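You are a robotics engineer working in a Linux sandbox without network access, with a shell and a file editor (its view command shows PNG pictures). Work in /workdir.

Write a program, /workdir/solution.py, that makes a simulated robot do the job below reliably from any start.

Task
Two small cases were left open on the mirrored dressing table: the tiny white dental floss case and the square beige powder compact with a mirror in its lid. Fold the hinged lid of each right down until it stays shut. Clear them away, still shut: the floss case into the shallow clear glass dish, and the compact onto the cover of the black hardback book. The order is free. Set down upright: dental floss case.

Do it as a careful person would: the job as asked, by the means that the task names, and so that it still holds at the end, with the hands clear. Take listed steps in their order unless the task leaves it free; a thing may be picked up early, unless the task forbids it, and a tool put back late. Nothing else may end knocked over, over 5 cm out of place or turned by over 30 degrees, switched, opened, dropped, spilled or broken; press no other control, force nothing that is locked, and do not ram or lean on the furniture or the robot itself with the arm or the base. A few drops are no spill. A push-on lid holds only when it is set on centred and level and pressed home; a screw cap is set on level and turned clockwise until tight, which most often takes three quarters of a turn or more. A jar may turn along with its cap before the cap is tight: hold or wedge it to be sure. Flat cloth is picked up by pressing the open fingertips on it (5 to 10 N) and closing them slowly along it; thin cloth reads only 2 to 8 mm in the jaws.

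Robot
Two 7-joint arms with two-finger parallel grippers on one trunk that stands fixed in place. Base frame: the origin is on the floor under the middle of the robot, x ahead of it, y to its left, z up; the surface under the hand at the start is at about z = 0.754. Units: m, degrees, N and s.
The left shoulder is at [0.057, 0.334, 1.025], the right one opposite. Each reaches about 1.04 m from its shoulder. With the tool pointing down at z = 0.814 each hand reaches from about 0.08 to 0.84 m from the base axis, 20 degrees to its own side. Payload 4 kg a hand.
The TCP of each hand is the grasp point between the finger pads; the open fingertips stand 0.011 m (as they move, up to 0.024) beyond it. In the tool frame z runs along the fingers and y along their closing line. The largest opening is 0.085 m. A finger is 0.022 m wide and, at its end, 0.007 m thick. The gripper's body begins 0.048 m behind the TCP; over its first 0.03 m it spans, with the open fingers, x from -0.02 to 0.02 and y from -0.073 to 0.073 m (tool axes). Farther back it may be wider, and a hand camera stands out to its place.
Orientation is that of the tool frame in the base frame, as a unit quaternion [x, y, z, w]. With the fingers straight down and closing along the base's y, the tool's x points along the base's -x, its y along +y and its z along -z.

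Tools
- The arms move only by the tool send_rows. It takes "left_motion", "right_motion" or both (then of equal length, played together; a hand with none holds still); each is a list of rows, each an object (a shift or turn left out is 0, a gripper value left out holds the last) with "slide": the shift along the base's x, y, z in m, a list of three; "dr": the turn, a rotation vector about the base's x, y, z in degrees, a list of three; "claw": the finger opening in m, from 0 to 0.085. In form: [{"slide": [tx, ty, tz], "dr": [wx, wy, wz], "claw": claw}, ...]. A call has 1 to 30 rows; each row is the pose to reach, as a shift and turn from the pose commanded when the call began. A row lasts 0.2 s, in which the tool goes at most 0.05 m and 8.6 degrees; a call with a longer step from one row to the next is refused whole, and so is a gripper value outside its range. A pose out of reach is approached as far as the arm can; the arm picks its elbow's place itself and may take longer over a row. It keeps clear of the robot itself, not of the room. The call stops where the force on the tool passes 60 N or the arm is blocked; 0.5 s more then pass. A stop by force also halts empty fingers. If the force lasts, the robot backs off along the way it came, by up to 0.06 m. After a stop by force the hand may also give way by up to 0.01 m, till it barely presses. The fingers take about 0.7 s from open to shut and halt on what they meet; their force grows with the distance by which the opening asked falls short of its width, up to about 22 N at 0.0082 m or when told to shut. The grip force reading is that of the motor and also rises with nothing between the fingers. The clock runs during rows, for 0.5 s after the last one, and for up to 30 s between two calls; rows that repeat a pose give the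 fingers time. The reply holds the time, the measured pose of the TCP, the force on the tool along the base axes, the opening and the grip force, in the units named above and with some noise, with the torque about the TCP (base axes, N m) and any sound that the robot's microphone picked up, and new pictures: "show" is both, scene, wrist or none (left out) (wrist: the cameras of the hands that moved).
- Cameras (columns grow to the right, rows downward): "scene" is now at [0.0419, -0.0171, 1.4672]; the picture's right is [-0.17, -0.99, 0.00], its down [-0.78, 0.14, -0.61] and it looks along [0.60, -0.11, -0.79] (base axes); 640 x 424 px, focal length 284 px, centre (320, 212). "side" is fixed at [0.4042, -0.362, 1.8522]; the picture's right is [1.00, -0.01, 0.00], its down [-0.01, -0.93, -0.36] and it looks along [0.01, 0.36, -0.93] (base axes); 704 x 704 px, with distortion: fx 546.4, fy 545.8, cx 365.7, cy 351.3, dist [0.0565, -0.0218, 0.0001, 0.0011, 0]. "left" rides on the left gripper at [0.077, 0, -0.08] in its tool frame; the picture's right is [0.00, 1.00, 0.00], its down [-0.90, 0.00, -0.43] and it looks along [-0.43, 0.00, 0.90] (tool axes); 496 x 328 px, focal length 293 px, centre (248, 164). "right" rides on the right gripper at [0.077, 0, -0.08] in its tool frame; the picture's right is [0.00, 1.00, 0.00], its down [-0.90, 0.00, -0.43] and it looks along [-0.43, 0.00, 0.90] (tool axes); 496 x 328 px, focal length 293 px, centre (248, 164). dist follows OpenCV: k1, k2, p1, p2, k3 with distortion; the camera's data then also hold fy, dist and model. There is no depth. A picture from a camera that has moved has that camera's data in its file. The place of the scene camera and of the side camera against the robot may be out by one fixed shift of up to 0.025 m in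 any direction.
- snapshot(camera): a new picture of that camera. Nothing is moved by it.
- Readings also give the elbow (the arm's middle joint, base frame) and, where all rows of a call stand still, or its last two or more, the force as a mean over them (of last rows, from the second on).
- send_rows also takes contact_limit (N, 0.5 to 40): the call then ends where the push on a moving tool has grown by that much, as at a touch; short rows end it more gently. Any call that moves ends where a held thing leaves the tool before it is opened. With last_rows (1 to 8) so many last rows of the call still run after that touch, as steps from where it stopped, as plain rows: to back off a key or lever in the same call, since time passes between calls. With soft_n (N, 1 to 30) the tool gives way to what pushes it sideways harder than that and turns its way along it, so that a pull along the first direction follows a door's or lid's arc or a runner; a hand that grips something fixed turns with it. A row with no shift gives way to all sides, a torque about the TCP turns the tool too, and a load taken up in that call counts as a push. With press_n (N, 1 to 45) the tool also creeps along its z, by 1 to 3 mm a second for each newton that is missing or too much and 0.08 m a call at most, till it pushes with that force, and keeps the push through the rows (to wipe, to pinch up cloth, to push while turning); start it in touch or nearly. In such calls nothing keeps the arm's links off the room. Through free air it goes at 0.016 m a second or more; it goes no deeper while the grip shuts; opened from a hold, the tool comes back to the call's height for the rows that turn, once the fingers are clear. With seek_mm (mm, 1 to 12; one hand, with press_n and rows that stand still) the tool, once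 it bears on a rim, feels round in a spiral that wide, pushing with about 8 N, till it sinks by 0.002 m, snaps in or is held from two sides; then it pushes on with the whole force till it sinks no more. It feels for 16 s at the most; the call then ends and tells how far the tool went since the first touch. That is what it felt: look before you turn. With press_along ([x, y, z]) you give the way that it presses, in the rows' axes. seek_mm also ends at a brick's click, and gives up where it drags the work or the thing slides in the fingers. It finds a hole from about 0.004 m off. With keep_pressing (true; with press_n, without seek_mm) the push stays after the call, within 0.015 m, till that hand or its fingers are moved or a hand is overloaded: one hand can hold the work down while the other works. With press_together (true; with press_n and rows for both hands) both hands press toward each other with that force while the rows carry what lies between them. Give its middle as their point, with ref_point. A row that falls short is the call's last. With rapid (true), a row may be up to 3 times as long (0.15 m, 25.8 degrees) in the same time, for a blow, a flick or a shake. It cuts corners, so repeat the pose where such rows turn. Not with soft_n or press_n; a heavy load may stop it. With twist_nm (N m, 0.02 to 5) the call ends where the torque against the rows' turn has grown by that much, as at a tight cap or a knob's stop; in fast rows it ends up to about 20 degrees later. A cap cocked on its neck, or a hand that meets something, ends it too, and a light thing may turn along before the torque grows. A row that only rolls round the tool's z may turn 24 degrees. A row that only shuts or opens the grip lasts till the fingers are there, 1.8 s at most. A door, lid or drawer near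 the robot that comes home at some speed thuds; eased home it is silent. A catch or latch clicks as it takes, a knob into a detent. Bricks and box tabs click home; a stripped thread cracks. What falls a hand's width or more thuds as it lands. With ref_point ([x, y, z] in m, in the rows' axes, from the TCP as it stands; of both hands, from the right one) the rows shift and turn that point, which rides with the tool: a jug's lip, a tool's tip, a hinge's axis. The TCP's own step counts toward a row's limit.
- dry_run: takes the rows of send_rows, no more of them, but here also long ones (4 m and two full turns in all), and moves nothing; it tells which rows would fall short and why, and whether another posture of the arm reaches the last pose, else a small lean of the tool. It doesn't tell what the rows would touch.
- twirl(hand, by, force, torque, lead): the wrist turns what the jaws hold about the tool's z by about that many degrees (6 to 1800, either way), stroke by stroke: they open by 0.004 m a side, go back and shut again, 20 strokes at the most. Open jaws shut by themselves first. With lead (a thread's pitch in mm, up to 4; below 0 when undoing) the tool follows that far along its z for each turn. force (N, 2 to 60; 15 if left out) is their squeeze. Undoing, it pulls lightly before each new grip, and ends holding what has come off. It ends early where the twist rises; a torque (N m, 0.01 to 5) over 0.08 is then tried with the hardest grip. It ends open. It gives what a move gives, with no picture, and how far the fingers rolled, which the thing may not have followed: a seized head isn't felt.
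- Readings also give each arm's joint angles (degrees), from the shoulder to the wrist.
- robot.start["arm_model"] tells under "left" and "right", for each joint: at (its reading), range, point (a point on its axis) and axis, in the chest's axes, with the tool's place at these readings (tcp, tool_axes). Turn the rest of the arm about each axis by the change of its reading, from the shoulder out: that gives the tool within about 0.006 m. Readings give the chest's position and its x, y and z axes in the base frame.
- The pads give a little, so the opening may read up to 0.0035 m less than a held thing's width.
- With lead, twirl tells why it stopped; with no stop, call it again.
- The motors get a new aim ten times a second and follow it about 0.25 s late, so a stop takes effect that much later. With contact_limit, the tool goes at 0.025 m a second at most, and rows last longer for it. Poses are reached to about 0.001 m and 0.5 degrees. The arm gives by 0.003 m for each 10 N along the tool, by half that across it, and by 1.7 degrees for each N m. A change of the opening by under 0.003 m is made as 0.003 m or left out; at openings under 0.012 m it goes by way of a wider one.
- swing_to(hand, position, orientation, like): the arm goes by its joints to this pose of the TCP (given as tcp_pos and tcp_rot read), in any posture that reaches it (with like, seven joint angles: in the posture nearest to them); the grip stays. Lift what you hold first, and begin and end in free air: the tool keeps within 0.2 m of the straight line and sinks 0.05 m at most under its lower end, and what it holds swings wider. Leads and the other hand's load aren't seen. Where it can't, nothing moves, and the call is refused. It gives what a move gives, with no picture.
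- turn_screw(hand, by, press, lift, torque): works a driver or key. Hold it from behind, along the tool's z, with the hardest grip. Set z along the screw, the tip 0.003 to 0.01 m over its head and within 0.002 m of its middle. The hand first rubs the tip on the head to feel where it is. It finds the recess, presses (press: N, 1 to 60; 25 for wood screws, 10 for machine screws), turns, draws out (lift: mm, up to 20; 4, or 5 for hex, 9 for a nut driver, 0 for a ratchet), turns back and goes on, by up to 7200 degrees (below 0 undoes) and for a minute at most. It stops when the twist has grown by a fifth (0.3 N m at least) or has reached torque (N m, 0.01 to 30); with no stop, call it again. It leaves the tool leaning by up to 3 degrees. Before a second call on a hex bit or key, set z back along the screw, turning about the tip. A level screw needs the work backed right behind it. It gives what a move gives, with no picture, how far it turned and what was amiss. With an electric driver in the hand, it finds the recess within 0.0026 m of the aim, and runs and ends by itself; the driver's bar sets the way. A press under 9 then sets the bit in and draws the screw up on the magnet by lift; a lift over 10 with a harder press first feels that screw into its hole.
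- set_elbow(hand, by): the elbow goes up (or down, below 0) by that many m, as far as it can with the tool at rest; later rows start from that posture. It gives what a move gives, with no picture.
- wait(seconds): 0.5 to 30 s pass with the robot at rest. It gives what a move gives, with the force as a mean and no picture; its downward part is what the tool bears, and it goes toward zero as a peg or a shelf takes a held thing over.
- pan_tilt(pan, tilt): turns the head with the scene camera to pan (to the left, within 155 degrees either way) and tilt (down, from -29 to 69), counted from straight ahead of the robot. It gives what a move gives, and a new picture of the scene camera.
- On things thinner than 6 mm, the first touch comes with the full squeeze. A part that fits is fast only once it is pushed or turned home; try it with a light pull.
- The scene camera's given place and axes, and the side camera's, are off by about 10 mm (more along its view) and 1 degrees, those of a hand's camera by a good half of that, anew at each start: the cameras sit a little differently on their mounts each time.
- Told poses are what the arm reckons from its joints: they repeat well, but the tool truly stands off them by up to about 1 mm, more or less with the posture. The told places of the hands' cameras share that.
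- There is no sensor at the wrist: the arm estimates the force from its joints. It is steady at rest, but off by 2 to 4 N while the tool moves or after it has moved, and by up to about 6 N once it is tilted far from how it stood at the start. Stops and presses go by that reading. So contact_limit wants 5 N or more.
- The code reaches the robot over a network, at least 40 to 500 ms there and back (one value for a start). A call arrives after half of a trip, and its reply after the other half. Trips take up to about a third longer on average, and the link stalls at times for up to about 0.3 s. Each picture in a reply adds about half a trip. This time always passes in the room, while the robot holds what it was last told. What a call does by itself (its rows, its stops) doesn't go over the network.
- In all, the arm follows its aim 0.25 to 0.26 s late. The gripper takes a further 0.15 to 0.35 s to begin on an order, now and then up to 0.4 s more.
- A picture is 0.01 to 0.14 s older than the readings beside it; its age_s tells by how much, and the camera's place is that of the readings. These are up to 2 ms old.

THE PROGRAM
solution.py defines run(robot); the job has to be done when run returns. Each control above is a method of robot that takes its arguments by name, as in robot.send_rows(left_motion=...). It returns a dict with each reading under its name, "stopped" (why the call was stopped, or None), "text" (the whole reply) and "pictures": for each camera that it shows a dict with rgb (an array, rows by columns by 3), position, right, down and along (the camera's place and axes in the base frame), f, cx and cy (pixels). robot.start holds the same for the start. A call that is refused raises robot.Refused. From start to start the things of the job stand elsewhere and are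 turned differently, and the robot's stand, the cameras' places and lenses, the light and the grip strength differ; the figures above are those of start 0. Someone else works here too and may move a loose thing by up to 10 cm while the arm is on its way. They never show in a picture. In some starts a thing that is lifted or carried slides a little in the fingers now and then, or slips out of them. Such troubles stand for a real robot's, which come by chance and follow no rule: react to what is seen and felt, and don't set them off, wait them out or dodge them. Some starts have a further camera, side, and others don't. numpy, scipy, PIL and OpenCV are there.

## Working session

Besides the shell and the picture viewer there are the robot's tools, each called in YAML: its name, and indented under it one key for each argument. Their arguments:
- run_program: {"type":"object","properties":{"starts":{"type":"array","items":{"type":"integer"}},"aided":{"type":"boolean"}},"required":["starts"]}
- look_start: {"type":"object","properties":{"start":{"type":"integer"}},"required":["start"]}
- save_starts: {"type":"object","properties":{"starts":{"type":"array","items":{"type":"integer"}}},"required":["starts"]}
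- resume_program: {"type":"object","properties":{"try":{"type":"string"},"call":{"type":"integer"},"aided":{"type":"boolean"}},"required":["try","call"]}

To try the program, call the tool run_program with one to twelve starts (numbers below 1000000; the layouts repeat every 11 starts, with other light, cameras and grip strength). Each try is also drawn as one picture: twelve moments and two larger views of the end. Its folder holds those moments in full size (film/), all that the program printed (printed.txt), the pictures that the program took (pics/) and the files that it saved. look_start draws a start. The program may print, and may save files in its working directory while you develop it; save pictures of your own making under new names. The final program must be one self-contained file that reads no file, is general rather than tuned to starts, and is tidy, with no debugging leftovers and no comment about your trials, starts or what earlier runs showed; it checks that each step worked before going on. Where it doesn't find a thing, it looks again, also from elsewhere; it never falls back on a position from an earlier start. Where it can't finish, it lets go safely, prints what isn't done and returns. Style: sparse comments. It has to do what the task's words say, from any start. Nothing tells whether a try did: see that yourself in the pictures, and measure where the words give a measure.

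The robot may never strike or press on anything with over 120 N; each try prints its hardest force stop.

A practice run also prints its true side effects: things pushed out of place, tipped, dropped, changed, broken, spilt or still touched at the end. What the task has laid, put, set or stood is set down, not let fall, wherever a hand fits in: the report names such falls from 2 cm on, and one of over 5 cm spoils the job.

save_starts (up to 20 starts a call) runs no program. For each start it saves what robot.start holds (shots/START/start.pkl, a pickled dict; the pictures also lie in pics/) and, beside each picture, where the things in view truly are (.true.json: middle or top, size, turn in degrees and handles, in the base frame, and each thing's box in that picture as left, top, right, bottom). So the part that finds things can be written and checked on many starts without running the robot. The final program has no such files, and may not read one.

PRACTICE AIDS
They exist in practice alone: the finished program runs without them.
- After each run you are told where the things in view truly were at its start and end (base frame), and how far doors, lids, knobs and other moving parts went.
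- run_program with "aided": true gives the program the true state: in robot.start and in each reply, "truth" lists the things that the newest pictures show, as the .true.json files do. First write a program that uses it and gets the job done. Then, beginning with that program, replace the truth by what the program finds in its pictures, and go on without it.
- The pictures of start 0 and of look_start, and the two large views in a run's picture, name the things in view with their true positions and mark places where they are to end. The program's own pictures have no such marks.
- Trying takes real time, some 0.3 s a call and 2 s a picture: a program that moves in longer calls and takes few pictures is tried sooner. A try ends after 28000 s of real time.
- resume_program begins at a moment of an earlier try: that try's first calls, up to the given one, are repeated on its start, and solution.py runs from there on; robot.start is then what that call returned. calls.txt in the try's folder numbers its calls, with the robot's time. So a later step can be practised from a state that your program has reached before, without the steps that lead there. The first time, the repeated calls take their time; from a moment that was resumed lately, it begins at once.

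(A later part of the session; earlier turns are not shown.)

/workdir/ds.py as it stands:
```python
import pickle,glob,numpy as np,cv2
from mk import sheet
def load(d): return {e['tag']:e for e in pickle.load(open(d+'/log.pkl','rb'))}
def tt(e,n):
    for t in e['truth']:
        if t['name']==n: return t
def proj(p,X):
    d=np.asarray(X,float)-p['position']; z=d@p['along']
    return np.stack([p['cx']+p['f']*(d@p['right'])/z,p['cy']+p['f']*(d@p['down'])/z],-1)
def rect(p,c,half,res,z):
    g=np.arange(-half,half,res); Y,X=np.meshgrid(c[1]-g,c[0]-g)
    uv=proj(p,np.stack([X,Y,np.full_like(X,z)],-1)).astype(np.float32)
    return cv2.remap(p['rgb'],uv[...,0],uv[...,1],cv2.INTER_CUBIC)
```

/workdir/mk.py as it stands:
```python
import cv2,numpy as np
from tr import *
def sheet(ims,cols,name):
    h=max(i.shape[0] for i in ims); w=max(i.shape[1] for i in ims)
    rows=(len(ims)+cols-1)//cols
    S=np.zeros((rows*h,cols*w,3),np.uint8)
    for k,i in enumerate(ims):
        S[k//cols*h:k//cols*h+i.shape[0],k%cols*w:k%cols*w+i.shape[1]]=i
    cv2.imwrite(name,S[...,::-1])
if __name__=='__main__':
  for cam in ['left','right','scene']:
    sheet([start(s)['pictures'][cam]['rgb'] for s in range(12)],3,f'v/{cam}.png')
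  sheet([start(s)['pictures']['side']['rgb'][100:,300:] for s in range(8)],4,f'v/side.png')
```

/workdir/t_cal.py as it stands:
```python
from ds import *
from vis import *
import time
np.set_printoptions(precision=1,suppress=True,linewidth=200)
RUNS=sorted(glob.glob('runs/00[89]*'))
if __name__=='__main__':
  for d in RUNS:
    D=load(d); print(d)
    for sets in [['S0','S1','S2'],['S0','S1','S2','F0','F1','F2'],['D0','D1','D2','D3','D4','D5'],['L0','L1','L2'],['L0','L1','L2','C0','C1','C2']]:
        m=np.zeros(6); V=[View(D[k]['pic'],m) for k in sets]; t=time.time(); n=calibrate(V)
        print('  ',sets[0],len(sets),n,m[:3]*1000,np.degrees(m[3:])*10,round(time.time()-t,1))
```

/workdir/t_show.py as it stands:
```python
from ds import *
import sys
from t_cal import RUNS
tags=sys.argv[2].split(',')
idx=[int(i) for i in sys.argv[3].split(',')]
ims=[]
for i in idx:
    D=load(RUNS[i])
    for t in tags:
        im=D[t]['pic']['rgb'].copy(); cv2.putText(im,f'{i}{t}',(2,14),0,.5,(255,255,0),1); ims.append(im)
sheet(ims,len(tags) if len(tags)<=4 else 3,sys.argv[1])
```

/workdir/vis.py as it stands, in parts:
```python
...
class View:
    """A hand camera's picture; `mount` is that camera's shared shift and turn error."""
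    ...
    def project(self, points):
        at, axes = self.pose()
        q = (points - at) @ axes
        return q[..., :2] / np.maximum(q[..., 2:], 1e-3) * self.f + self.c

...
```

View /workdir/v/a.png

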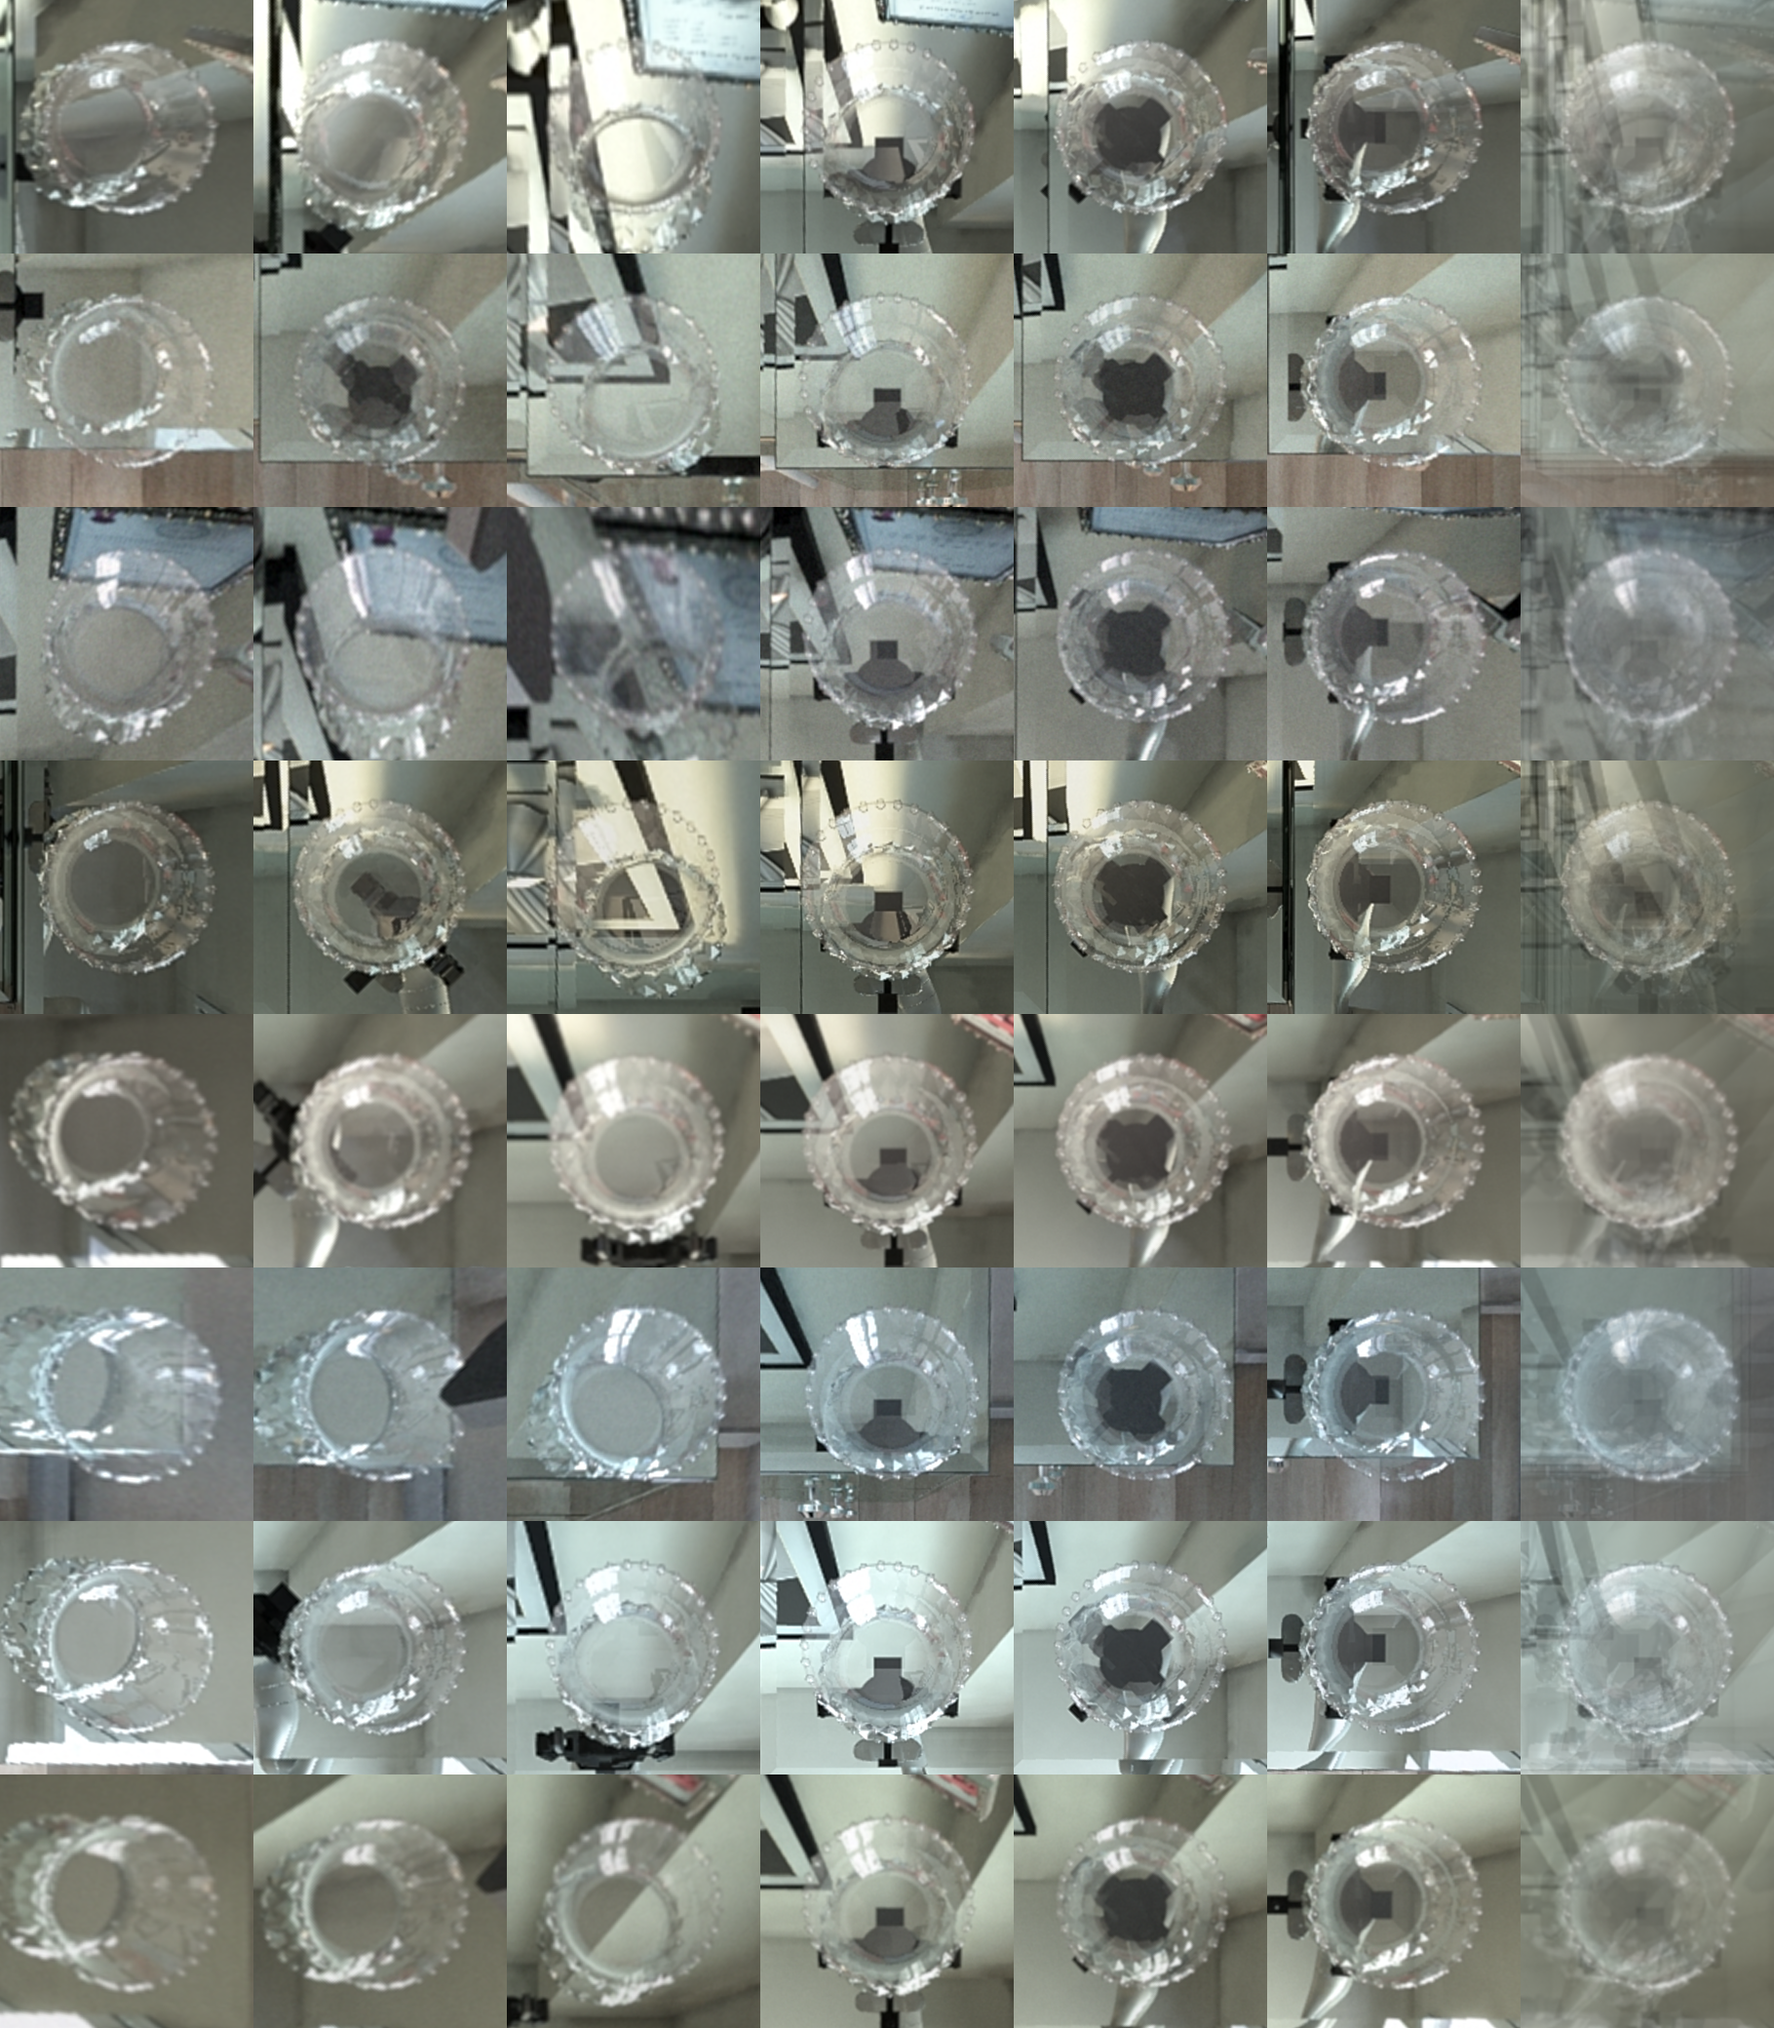

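View /workdir/v/b.png

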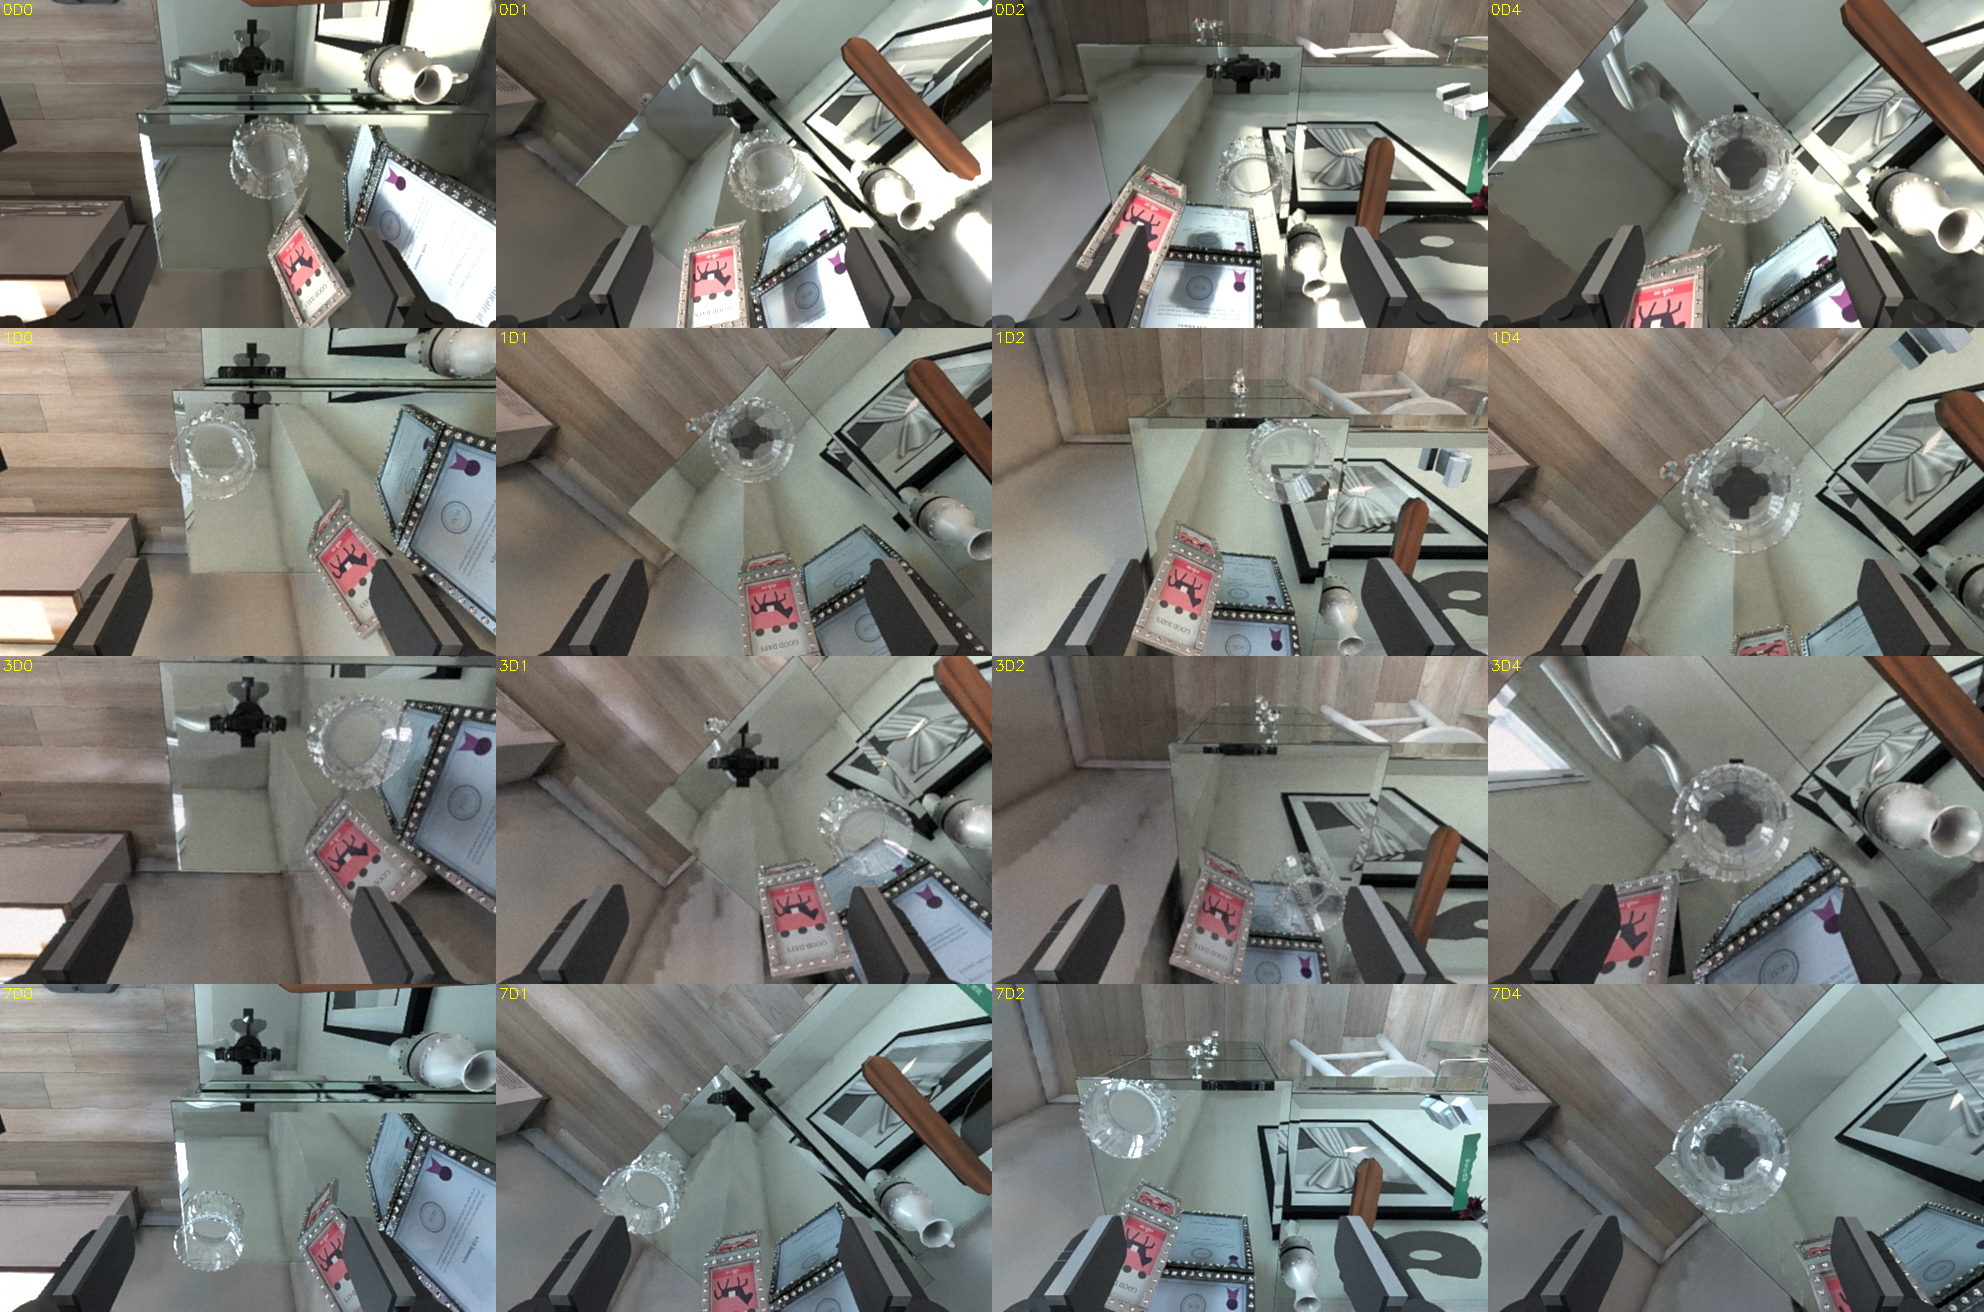

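```bash
cd /workdir && cat > eng.py <<'E'
from vis import *


def edges(view):
    """Edge direction (as a doubled angle) and strength, at about 1 on any clear edge."""
    if "edges" not in view.cache:
        img = cv2.GaussianBlur(view.rgb.astype(np.float32), (0, 0), 0.7)
        gx, gy = cv2.Scharr(img, -1, 1, 0) / 32, cv2.Scharr(img, -1, 0, 1) / 32
        xx, yy, xy = (gx * gx).sum(2), (gy * gy).sum(2), (gx * gy).sum(2)
        peak = cv2.dilate(xx + yy, np.ones((3, 3), np.uint8)) + K2 * np.median(xx + yy) + K3
        view.cache["edges"] = np.dstack([yy - xx, -2 * xy]) / peak[..., None]
    return view.cache["edges"]
K2, K3 = 1.0, 10.0


def field(view, blur):
    if blur not in view.cache:
        view.cache[blur] = cv2.GaussianBlur(edges(view), (0, 0), blur) if blur else edges(view)
    return view.cache[blur]


class Shape:
    """The edges of boxes (turn, middle, size) and circles (turn, middle, radius), sampled as short strokes."""

    def __init__(self, boxes, circles=(), step=0.002):
        self.boxes = [(turn.as_matrix(), np.array(middle), np.array(size) / 2) for turn, middle, size in boxes]
        points, ways = [], []
        for turn, middle, half in self.boxes:
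            for axis in range(3):
                n = int(2 * half[axis] / step)
                for t in np.linspace(-1, 1, n + 2)[1:-1]:
                    for signs in ((1, 1), (1, -1), (-1, 1), (-1, -1)):
                        points.append(middle + turn @ (np.insert(np.array(signs, float), axis, t) * half))
                        ways.append(turn[:, axis])
        for turn, middle, radius in circles:
            for a in np.linspace(0, 2 * np.pi, int(2 * np.pi * radius / step), endpoint=False):
                points.append(middle + turn.apply([radius * np.cos(a), radius * np.sin(a), 0]))
                ways.append(turn.apply([-np.sin(a), np.cos(a), 0]))
        self.points, self.ways = np.array(points), np.array(ways)

    def seen_from(self, eye):
        seen = np.ones(len(self.points), bool)
        for turn, middle, half in self.boxes:
            start, way = (self.points - middle) @ turn, (eye - self.points) @ turn + 1e-9
            a, b = (-half + 1e-4 - start) / way, (half - 1e-4 - start) / way
            seen &= np.maximum(np.minimum(a, b).max(1), 0) > np.maximum(a, b).min(1)
        return seen


def spin(heading):
    return Rot.from_euler("z", heading, degrees=True)


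def match(views, shape, poses, blur=0, each=False):
    """Mean edge evidence for each pose (x, y, z, heading); the poses must lie close together."""
    turns, total = spin(poses[:, 3]).as_matrix(), []
    for view in views:
        at, axes = view.pose()
        seen = shape.seen_from((at - poses[0, :3]) @ turns[0])
        to_camera = (turns.transpose(0, 2, 1) @ axes).astype(np.float32)
        q = shape.points[seen].astype(np.float32) @ to_camera + ((poses[:, None, :3] - at) @ axes).astype(np.float32)
        d = shape.ways[seen].astype(np.float32) @ to_camera
        depth = np.maximum(q[..., 2], 0.01)
        x, y = q[..., 0] / depth, q[..., 1] / depth
        du, dv = d[..., 0] - x * d[..., 2], d[..., 1] - y * d[..., 2]
        e = cv2.remap(field(view, blur), x * float(view.f[0]) + float(view.c[0]), y * float(view.f[1]) + float(view.c[1]), cv2.INTER_LINEAR)
        length = np.sqrt(du * du + dv * dv + 1e-9)
        total.append(((e[..., 0] * (du * du - dv * dv) + e[..., 1] * 2 * du * dv) / length).sum(1) / length.sum(1))
    return np.array(total) if each else np.mean(total, 0)


def refine(views, shape, pose, spread):
    rng = np.random.default_rng(0)
    pose, spread = np.array(pose, float), np.array(spread, float)
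    for blur, share, count in ((2.0, 1, 400), (1.2, 0.5, 200), (0.8, 0.25, 100), (0, 0.12, 100), (0, 0.06, 60), (0, 0.03, 60)):
        poses = np.vstack([pose, pose + rng.uniform(-1, 1, (count, 4)) * spread * share])
        scores = match(views, shape, poses, blur)
        pose = poses[scores.argmax()]
    return scores.max(), pose


def spots(views, tint, area, z, size, count):
    """The places where a rectangle of this tint stands out in all views, as (x, y, z, heading)."""
    cell = min(size) / 8
    xs, ys = np.arange(*area[0], cell), np.arange(*area[1], cell)
    plane = np.stack([*np.meshgrid(xs, ys, indexing="ij"), np.full((len(xs), len(ys)), z)], -1)
    layers = []
    for view in views:
        uv = view.project(plane).astype(np.float32)
        layers.append(cv2.remap(tint(*cv2.split(view.rgb.astype(np.float32))), uv[..., 0], uv[..., 1], cv2.INTER_LINEAR, borderValue=np.nan))
    common = np.fmin.reduce(layers)
    common = np.where(np.isnan(common), np.nanmedian(common), common).astype(np.float32)
    reach = int(np.hypot(*size) / 2 / cell) + 5
    grid = np.mgrid[-reach:reach + 1, -reach:reach + 1].transpose(1, 2, 0) * cell
    headings, maps = np.arange(0, 180, 10), []
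    for heading in headings:
        local = grid @ spin(heading).as_matrix()[:2, :2]
        out = (np.abs(local) - np.array(size) / 2) / cell
        inside, band = out.max(-1) < 0, (out.max(-1) > 0.3) & (out.max(-1) < 3)
        sides = [band & (out.argmax(-1) == k) & (local[..., k] * s > 0) for k in (0, 1) for s in (1, -1)]
        around = [cv2.filter2D(common, -1, side / side.sum()) for side in sides]
        maps.append(cv2.filter2D(common, -1, inside / inside.sum()) - (np.mean(around, 0) + np.max(around, 0)) / 2)
    best, which, found = np.max(maps, 0), np.argmax(maps, 0), []
    for _ in range(count):
        i, j = np.unravel_index(best.argmax(), best.shape)
        found.append((best[i, j], np.array([xs[i], ys[j], z, headings[which[i, j]]])))
        best[max(i - 6, 0):i + 7, max(j - 6, 0):j + 7] = -1e9
    return found


LEVEL = Rot.identity()


def floss_shape(angle):
    hinge, lid = np.array([-0.0075, 0, 0.0213]), Rot.from_euler("y", -angle, degrees=True)
    if angle == 0:
        return Shape([(LEVEL, [0, 0, 0.0172], [0.015, 0.034, 0.0344])])
    return Shape([(LEVEL, [0, 0, 0.01065], [0.015, 0.034, 0.0213]), (LEVEL, [0, 0, 0.024], [0.006, 0.024, 0.0055]),
                  (lid, hinge + lid.apply([0.0075, 0, 0.0065]), [0.015, 0.034, 0.013])])


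def compact_shape(angle):
    hinge, lid = np.array([-0.034, 0, 0.011]), Rot.from_euler("y", -angle, degrees=True)
    if angle == 0:
        return Shape([(LEVEL, [0, 0, 0.0083], [0.068, 0.068, 0.0166])], step=0.004)
    return Shape([(LEVEL, [0, 0, 0.0055], [0.068, 0.068, 0.011]), (lid, hinge + lid.apply([0.034, 0, 0.0028]), [0.068, 0.068, 0.0056])],
                 [(LEVEL, [0, 0, 0.011], 0.028), (lid, hinge + lid.apply([0.034, 0, 0]), 0.028)], step=0.004)
E
cat > t_fl.py <<'E'
from ds import *
from eng import *
from t_cal import RUNS
import time
np.set_printoptions(precision=2,suppress=True,linewidth=200)
C=pickle.load(open('cal.pkl','rb'))
white=lambda r,g,b: np.log(np.minimum(np.minimum(r,g),b)+20)
S=floss_shape(100)
def err(p,t): return np.array([*(1000*(p[:2]-t['centre'][:2])),1000*(p[2]-.754),(p[3]-(t['yaw']-90)+180)%360-180])
for d in RUNS:
    D=load(d); t0=time.time()
    V=[View(D[k]['pic'],C[d]['R']) for k in ['S0','S1','S2']]; t=tt(D['F0'],'dental floss case')
    res=[]
    for sc,s in spots(V,white,((.38,.8),(-.42,.2)),.789,(.013,.034),5):
        b=[]
        for h in (s[3],s[3]+180):
            p=np.array([*(s[:3]+spin(h).apply([.0167,0,0]))[:2],.754,h])
            b.append(refine(V,S,p,[.004,.004,.002,12]))
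        b.sort(key=lambda a:-a[0])
        res.append((b[0][0],b[1][0],sc,b[0][1]))
    res.sort(key=lambda a:-a[0]); p=res[0][3]
    print(d,np.array([r[:3] for r in res[:3]]).ravel(),err(p,t),round(time.time()-t0,1))
    V=[View(D[k]['pic'],C[d]['R']) for k in ['F0','F1','F2','F3']]
    s,p=refine(V,S,p,[.004,.004,.003,10]); print('    close',round(s,2),err(p,t),match(V,S,p[None],each=True).ravel())
E
python3 t_fl.py
```

```text
runs/008_start0 [0.43 0.2  0.75 0.16 0.09 0.62 0.14 0.06 0.65] [-0.51 -0.75 -0.59  0.78] 0.7
    close 0.5 [-0.5  -0.48 -0.26  0.78] [0.45 0.53 0.53 0.5 ]
runs/008_start1 [0.11 0.09 0.62 0.09 0.08 0.73 0.03 0.02 0.61] [111.7  140.79  -1.01  89.48] 0.7
    close 0.02 [106.28 141.99  -6.04  75.64] [0.   0.03 0.03 0.  ]
runs/008_start2 [0.14 0.08 0.77 0.13 0.09 0.6  0.09 0.08 0.68] [ 113.29 -248.89    1.24    0.66] 0.7
    close 0.0 [ 113.29 -248.89    1.24    0.66] [0. 0. 0. 0.]
runs/008_start3 [0.48 0.22 0.77 0.12 0.07 0.65 0.11 0.06 0.7 ] [-0.32 -1.29 -0.39 -0.15] 0.7
    close 0.61 [-0.17 -1.14 -0.06 -0.24] [0.64 0.61 0.52 0.67]
runs/009_start15 [0.45 0.19 0.92 0.2  0.16 0.62 0.13 0.12 0.68] [-0.1  -0.16 -2.19  0.66] 0.7
    close 0.54 [ 0.01  0.45 -1.72  0.8 ] [0.43 0.55 0.64 0.51]
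runs/009_start16 [ 0.1   0.09  0.7   0.05 -0.06  0.68  0.03  0.01  0.57] [ 97.09 109.47  -2.35  48.07] 0.7
    close 0.08 [102.93 105.26  -5.05  32.39] [ 0.01  0.29  0.   -0.  ]
runs/009_start17 [0.46 0.29 0.85 0.21 0.2  0.54 0.11 0.11 0.59] [ 0.28 -0.77 -1.35 -0.89] 0.7
    close 0.61 [ 0.09 -0.66 -0.98 -0.67] [0.66 0.65 0.48 0.64]
runs/009_start18 [0.48 0.19 0.66 0.16 0.14 0.58 0.13 0.06 0.58] [ 0.54 -1.07  1.13 -0.78] 0.7
    close 0.48 [ 0.47 -0.87  0.73  0.06] [0.47 0.46 0.39 0.61]
runs/009_start19 [ 0.1   0.1   0.75  0.1   0.09  0.57  0.06 -0.05  0.69] [  63.18  112.72   -2.61 -117.66] 0.7
    close 0.09 [  68.52  109.56   -4.71 -127.4 ] [0.   0.25 0.1  0.  ]
runs/009_start21 [0.42 0.23 0.85 0.17 0.12 0.69 0.15 0.13 0.59] [0.1  0.57 0.05 0.71] 0.7
    close 0.5 [ 0.3   0.54 -1.38 -0.36] [0.59 0.54 0.46 0.41]
runs/009_start23 [0.4  0.22 0.65 0.09 0.06 0.67 0.08 0.08 0.67] [ 0.09 -0.28 -0.4  -0.69] 0.7
    close 0.45 [ 0.25 -0.37  0.66 -0.51] [0.46 0.46 0.4  0.48]
runs/009_start9 [0.45 0.22 0.73 0.17 0.13 0.56 0.15 0.12 0.61] [-1.48 -0.56  0.22 -0.92] 0.7
    close 0.51 [-0.78 -0.51 -0.9  -0.33] [0.41 0.47 0.66 0.5 ]
```

```bash
cd /workdir && python3 - <<'E'
import re
s=open('eng.py').read()
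s=s.replace("""    common = np.fmin.reduce(layers)
    common = np.where(np.isnan(common), np.nanmedian(common), common).astype(np.float32)
""","""    common = np.fmin.reduce(layers)
    covered = np.isfinite(layers).sum(0) >= min(2, len(views))
    common = np.where(np.isnan(common), np.nanmedian(common), common).astype(np.float32)
""")
s=s.replace("(np.mean(around, 0) + np.max(around, 0)) / 2)","(W * np.mean(around, 0) + (1 - W) * np.max(around, 0)))")
s=s.replace("best, which, found = np.max(maps, 0), np","best, which, found = np.where(covered, np.max(maps, 0), -1e9), np")
s=s.replace("K2, K3 =","W = 0.5\nK2, K3 =")
open('eng.py','w').write(s)
E
cat > t_sp.py <<'E'
from ds import *
import eng
from eng import *
from t_cal import RUNS
np.set_printoptions(precision=2,suppress=True,linewidth=200)
C=pickle.load(open('cal.pkl','rb'))
T={'min':lambda r,g,b: np.log(np.minimum(np.minimum(r,g),b)+20),
   'b':lambda r,g,b: np.log(b+20),
   '2b-g':lambda r,g,b: 2*np.log(b+20)-np.log(g+20),
   '3b-2g':lambda r,g,b: 3*np.log(b+20)-2*np.log(g+20),
   'lin':lambda r,g,b: b,
   'lin2':lambda r,g,b: np.minimum(b,2*b-g),
   'lin3':lambda r,g,b: np.clip(3*b-2*g,60,255),
   }
DD=[load(d) for d in RUNS]
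for W in (0.5,0):
 eng.W=W
 for n,tint in T.items():
  rk=[];mg=[]
  for d,D in zip(RUNS,DD):
    V=[View(D[k]['pic'],C[d]['R']) for k in ['S0','S1','S2']]; t=tt(D['F0'],'dental floss case')
    c=np.array(t['centre'])-spin(t['yaw']-90).apply([.0167,0,0])
    F=spots(V,tint,((.38,.8),(-.42,.2)),.789,(.013,.034),30)
    k=[i for i,(sc,s) in enumerate(F) if np.linalg.norm(s[:2]-c[:2])<.005]
    rk.append(k[0] if k else 99); mg.append(F[k[0]][0]/F[1 if k[0]==0 else 0][0] if k else 0)
  print(W,n,rk,np.array(mg))
E
python3 t_sp.py
```

```text
0.5 min [0, 5, 13, 0, 0, 5, 0, 0, 99, 0, 3, 0] [1.15 0.75 0.56 1.1  1.36 0.82 1.33 1.14 0.   1.23 0.93 1.2 ]
0.5 b [0, 5, 11, 0, 0, 1, 0, 0, 99, 0, 0, 0] [1.16 0.89 0.58 1.07 1.36 0.94 1.13 1.16 0.   1.23 1.03 1.24]
0.5 2b-g [0, 0, 9, 0, 0, 0, 0, 0, 99, 0, 0, 0] [1.13 1.02 0.67 1.11 1.38 1.02 1.24 1.23 0.   1.29 1.14 1.36]
0.5 3b-2g [0, 0, 7, 0, 0, 0, 0, 0, 4, 0, 0, 0] [1.1  1.1  0.75 1.2  1.4  1.1  1.31 1.23 0.8  1.36 1.27 1.5 ]
0.5 lin [0, 0, 0, 0, 0, 0, 0, 0, 1, 0, 0, 0] [1.94 1.19 1.13 1.35 1.55 1.45 1.67 2.14 0.94 1.59 1.56 2.03]
0.5 lin2 [0, 0, 0, 0, 0, 0, 0, 0, 1, 0, 0, 0] [2.05 1.29 1.22 1.45 1.61 1.43 1.94 2.13 0.99 1.62 1.74 2.26]
0.5 lin3 [0, 0, 0, 0, 0, 0, 0, 0, 0, 0, 0, 0] [2.54 1.88 1.69 1.96 1.84 1.79 2.32 2.76 1.39 2.   2.56 3.23]
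0 min [0, 2, 14, 0, 0, 1, 0, 0, 99, 0, 1, 0] [1.2  0.69 0.43 1.13 1.63 0.8  1.38 1.21 0.   1.53 0.94 1.45]
0 b [0, 2, 11, 0, 0, 0, 0, 0, 99, 0, 0, 0] [1.19 0.98 0.46 1.17 1.61 1.13 1.16 1.3  0.   1.47 1.27 1.46]
0 2b-g [0, 0, 6, 0, 0, 0, 0, 0, 99, 0, 0, 0] [1.17 1.1  0.57 1.12 1.72 1.15 1.28 1.37 0.   1.46 1.53 1.63]
0 3b-2g [0, 0, 5, 0, 0, 0, 0, 0, 1, 0, 0, 0] [1.14 1.12 0.68 1.21 1.73 1.21 1.3  1.37 0.74 1.59 1.54 1.78]
0 lin [0, 0, 1, 0, 0, 0, 0, 0, 1, 0, 0, 0] [2.04 1.25 0.99 1.42 1.66 1.51 1.76 2.23 0.85 1.78 1.74 2.26]
0 lin2 [0, 0, 0, 0, 0, 0, 0, 0, 1, 0, 0, 0] [2.22 1.29 1.21 1.51 1.79 1.43 2.1  2.24 0.91 1.81 2.   2.49]
0 lin3 [0, 0, 0, 0, 0, 0, 0, 0, 0, 0, 0, 0] [2.55 1.97 1.57 2.   1.84 1.77 2.37 3.31 1.36 2.18 2.76 3.38]
```

```bash
cd /workdir && cat > t_sp2.py <<'E'
from ds import *
import eng,time
from eng import *
from t_cal import RUNS
np.set_printoptions(precision=2,suppress=True,linewidth=200)
C=pickle.load(open('cal.pkl','rb'))
DD=[load(d) for d in RUNS]
def test(name,T,tags,z,size,area,tol):
 print(name)
 for n,tint in T.items():
  rk=[];mg=[];ab=[]
  for d,D in zip(RUNS,DD):
    V=[View(D[k]['pic'],C[d]['L3']) for k in tags]; c=np.array(tt(D['L1'],name)['centre'])
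    F=spots(V,tint,area,z,size,10)
    k=[i for i,(sc,s) in enumerate(F) if np.linalg.norm(s[:2]-c[:2])<tol]
    rk.append(k[0] if k else 99); mg.append(F[k[0]][0]/F[1 if k[0]==0 else 0][0] if k else 0); ab.append(F[k[0]][0] if k else 0)
  print(n,rk,np.array(mg),np.round(ab))
test('powder compact',{'r-b':lambda r,g,b:r-b,'r-g':lambda r,g,b:r-g,'2r-g':lambda r,g,b:np.clip(2*r-g,60,255),'3r-2g':lambda r,g,b:np.clip(3*r-2*g,60,300),'4r':lambda r,g,b:np.clip(4*r-2*g-b,60,400)},['L0','L1','L2'],.812,(.066,.066),((.36,.8),(.1,.65)),.015)
test('bottle cap',{'b-r':lambda r,g,b:b-r,'n':lambda r,g,b:100*(b-r)/(b+r+40)},['L0','L1','L2'],.947,(.022,.022),((.36,.8),(.1,.65)),.01)
test('black hardback book',{'d':lambda r,g,b:-np.clip(g,0,120),'p':lambda r,g,b:np.clip(r+b-3*g,-100,0)},['L1','L2','B0','B1'],.886,(.139,.2),((.5,.95),(.05,.7)),.03)
E
python3 t_sp2.py; python3 t_show.py v/b.png L2,C0,B0,B1 0,1,3,7
```

```text
powder compact
r-b [0, 0, 0, 0, 0, 0, 0, 0, 0, 0, 0, 0] [2.25 2.56 2.25 1.15 2.51 2.27 2.61 3.45 2.63 2.71 2.56 3.07] [40. 54. 39. 26. 40. 52. 40. 37. 50. 45. 56. 40.]
r-g [0, 0, 0, 0, 0, 0, 0, 0, 0, 0, 0, 0] [1.47 2.19 1.54 1.23 2.35 1.99 2.18 1.94 1.69 1.45 2.11 1.77] [24. 35. 24. 17. 24. 36. 25. 24. 33. 29. 36. 24.]
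2r-g [1, 0, 1, 0, 0, 0, 0, 0, 0, 0, 0, 0] [0.88 1.48 0.8  1.35 1.08 1.13 1.14 1.46 1.61 1.21 1.3  1.73] [79. 85. 54. 69. 72. 91. 78. 52. 84. 72. 95. 65.]
3r-2g [0, 0, 1, 0, 0, 0, 0, 0, 0, 0, 0, 0] [1.22 2.01 1.   1.67 1.42 1.34 1.38 1.92 2.05 1.68 1.6  2.36] [106. 110.  72.  84.  97. 121.  95.  71. 112.  91. 121.  86.]
4r [0, 0, 0, 0, 0, 0, 0, 0, 0, 0, 0, 0] [1.67 2.49 1.28 1.92 1.79 1.6  1.77 2.73 2.47 2.35 1.87 3.08] [146. 146. 108. 106. 140. 175. 122. 103. 156. 127. 165. 124.]
bottle cap
b-r [0, 0, 0, 0, 0, 0, 0, 0, 0, 0, 0, 0] [2.46 2.2  2.03 1.74 1.94 2.61 2.14 1.61 2.9  2.22 3.18 2.4 ] [69. 58. 56. 55. 50. 65. 58. 44. 66. 62. 65. 59.]
n [0, 0, 0, 0, 0, 0, 0, 0, 0, 0, 0, 0] [2.38 2.53 2.05 2.06 1.95 2.39 2.22 2.29 2.58 2.34 2.91 2.67] [22. 20. 19. 20. 16. 22. 20. 22. 21. 20. 22. 24.]
black hardback book
d [0, 0, 0, 0, 0, 0, 0, 0, 0, 0, 0, 0] [5.46 4.36 2.64 4.34 3.14 3.11 2.34 3.85 3.77 3.48 3.5  2.82] [55. 61. 58. 63. 53. 58. 42. 63. 56. 53. 59. 60.]
p [0, 0, 0, 0, 0, 0, 0, 0, 0, 0, 0, 0] [4.19 5.12 2.98 5.62 3.55 3.47 3.1  4.61 4.5  4.14 4.02 2.95] [44. 46. 44. 51. 42. 47. 37. 55. 44. 40. 44. 45.]
```

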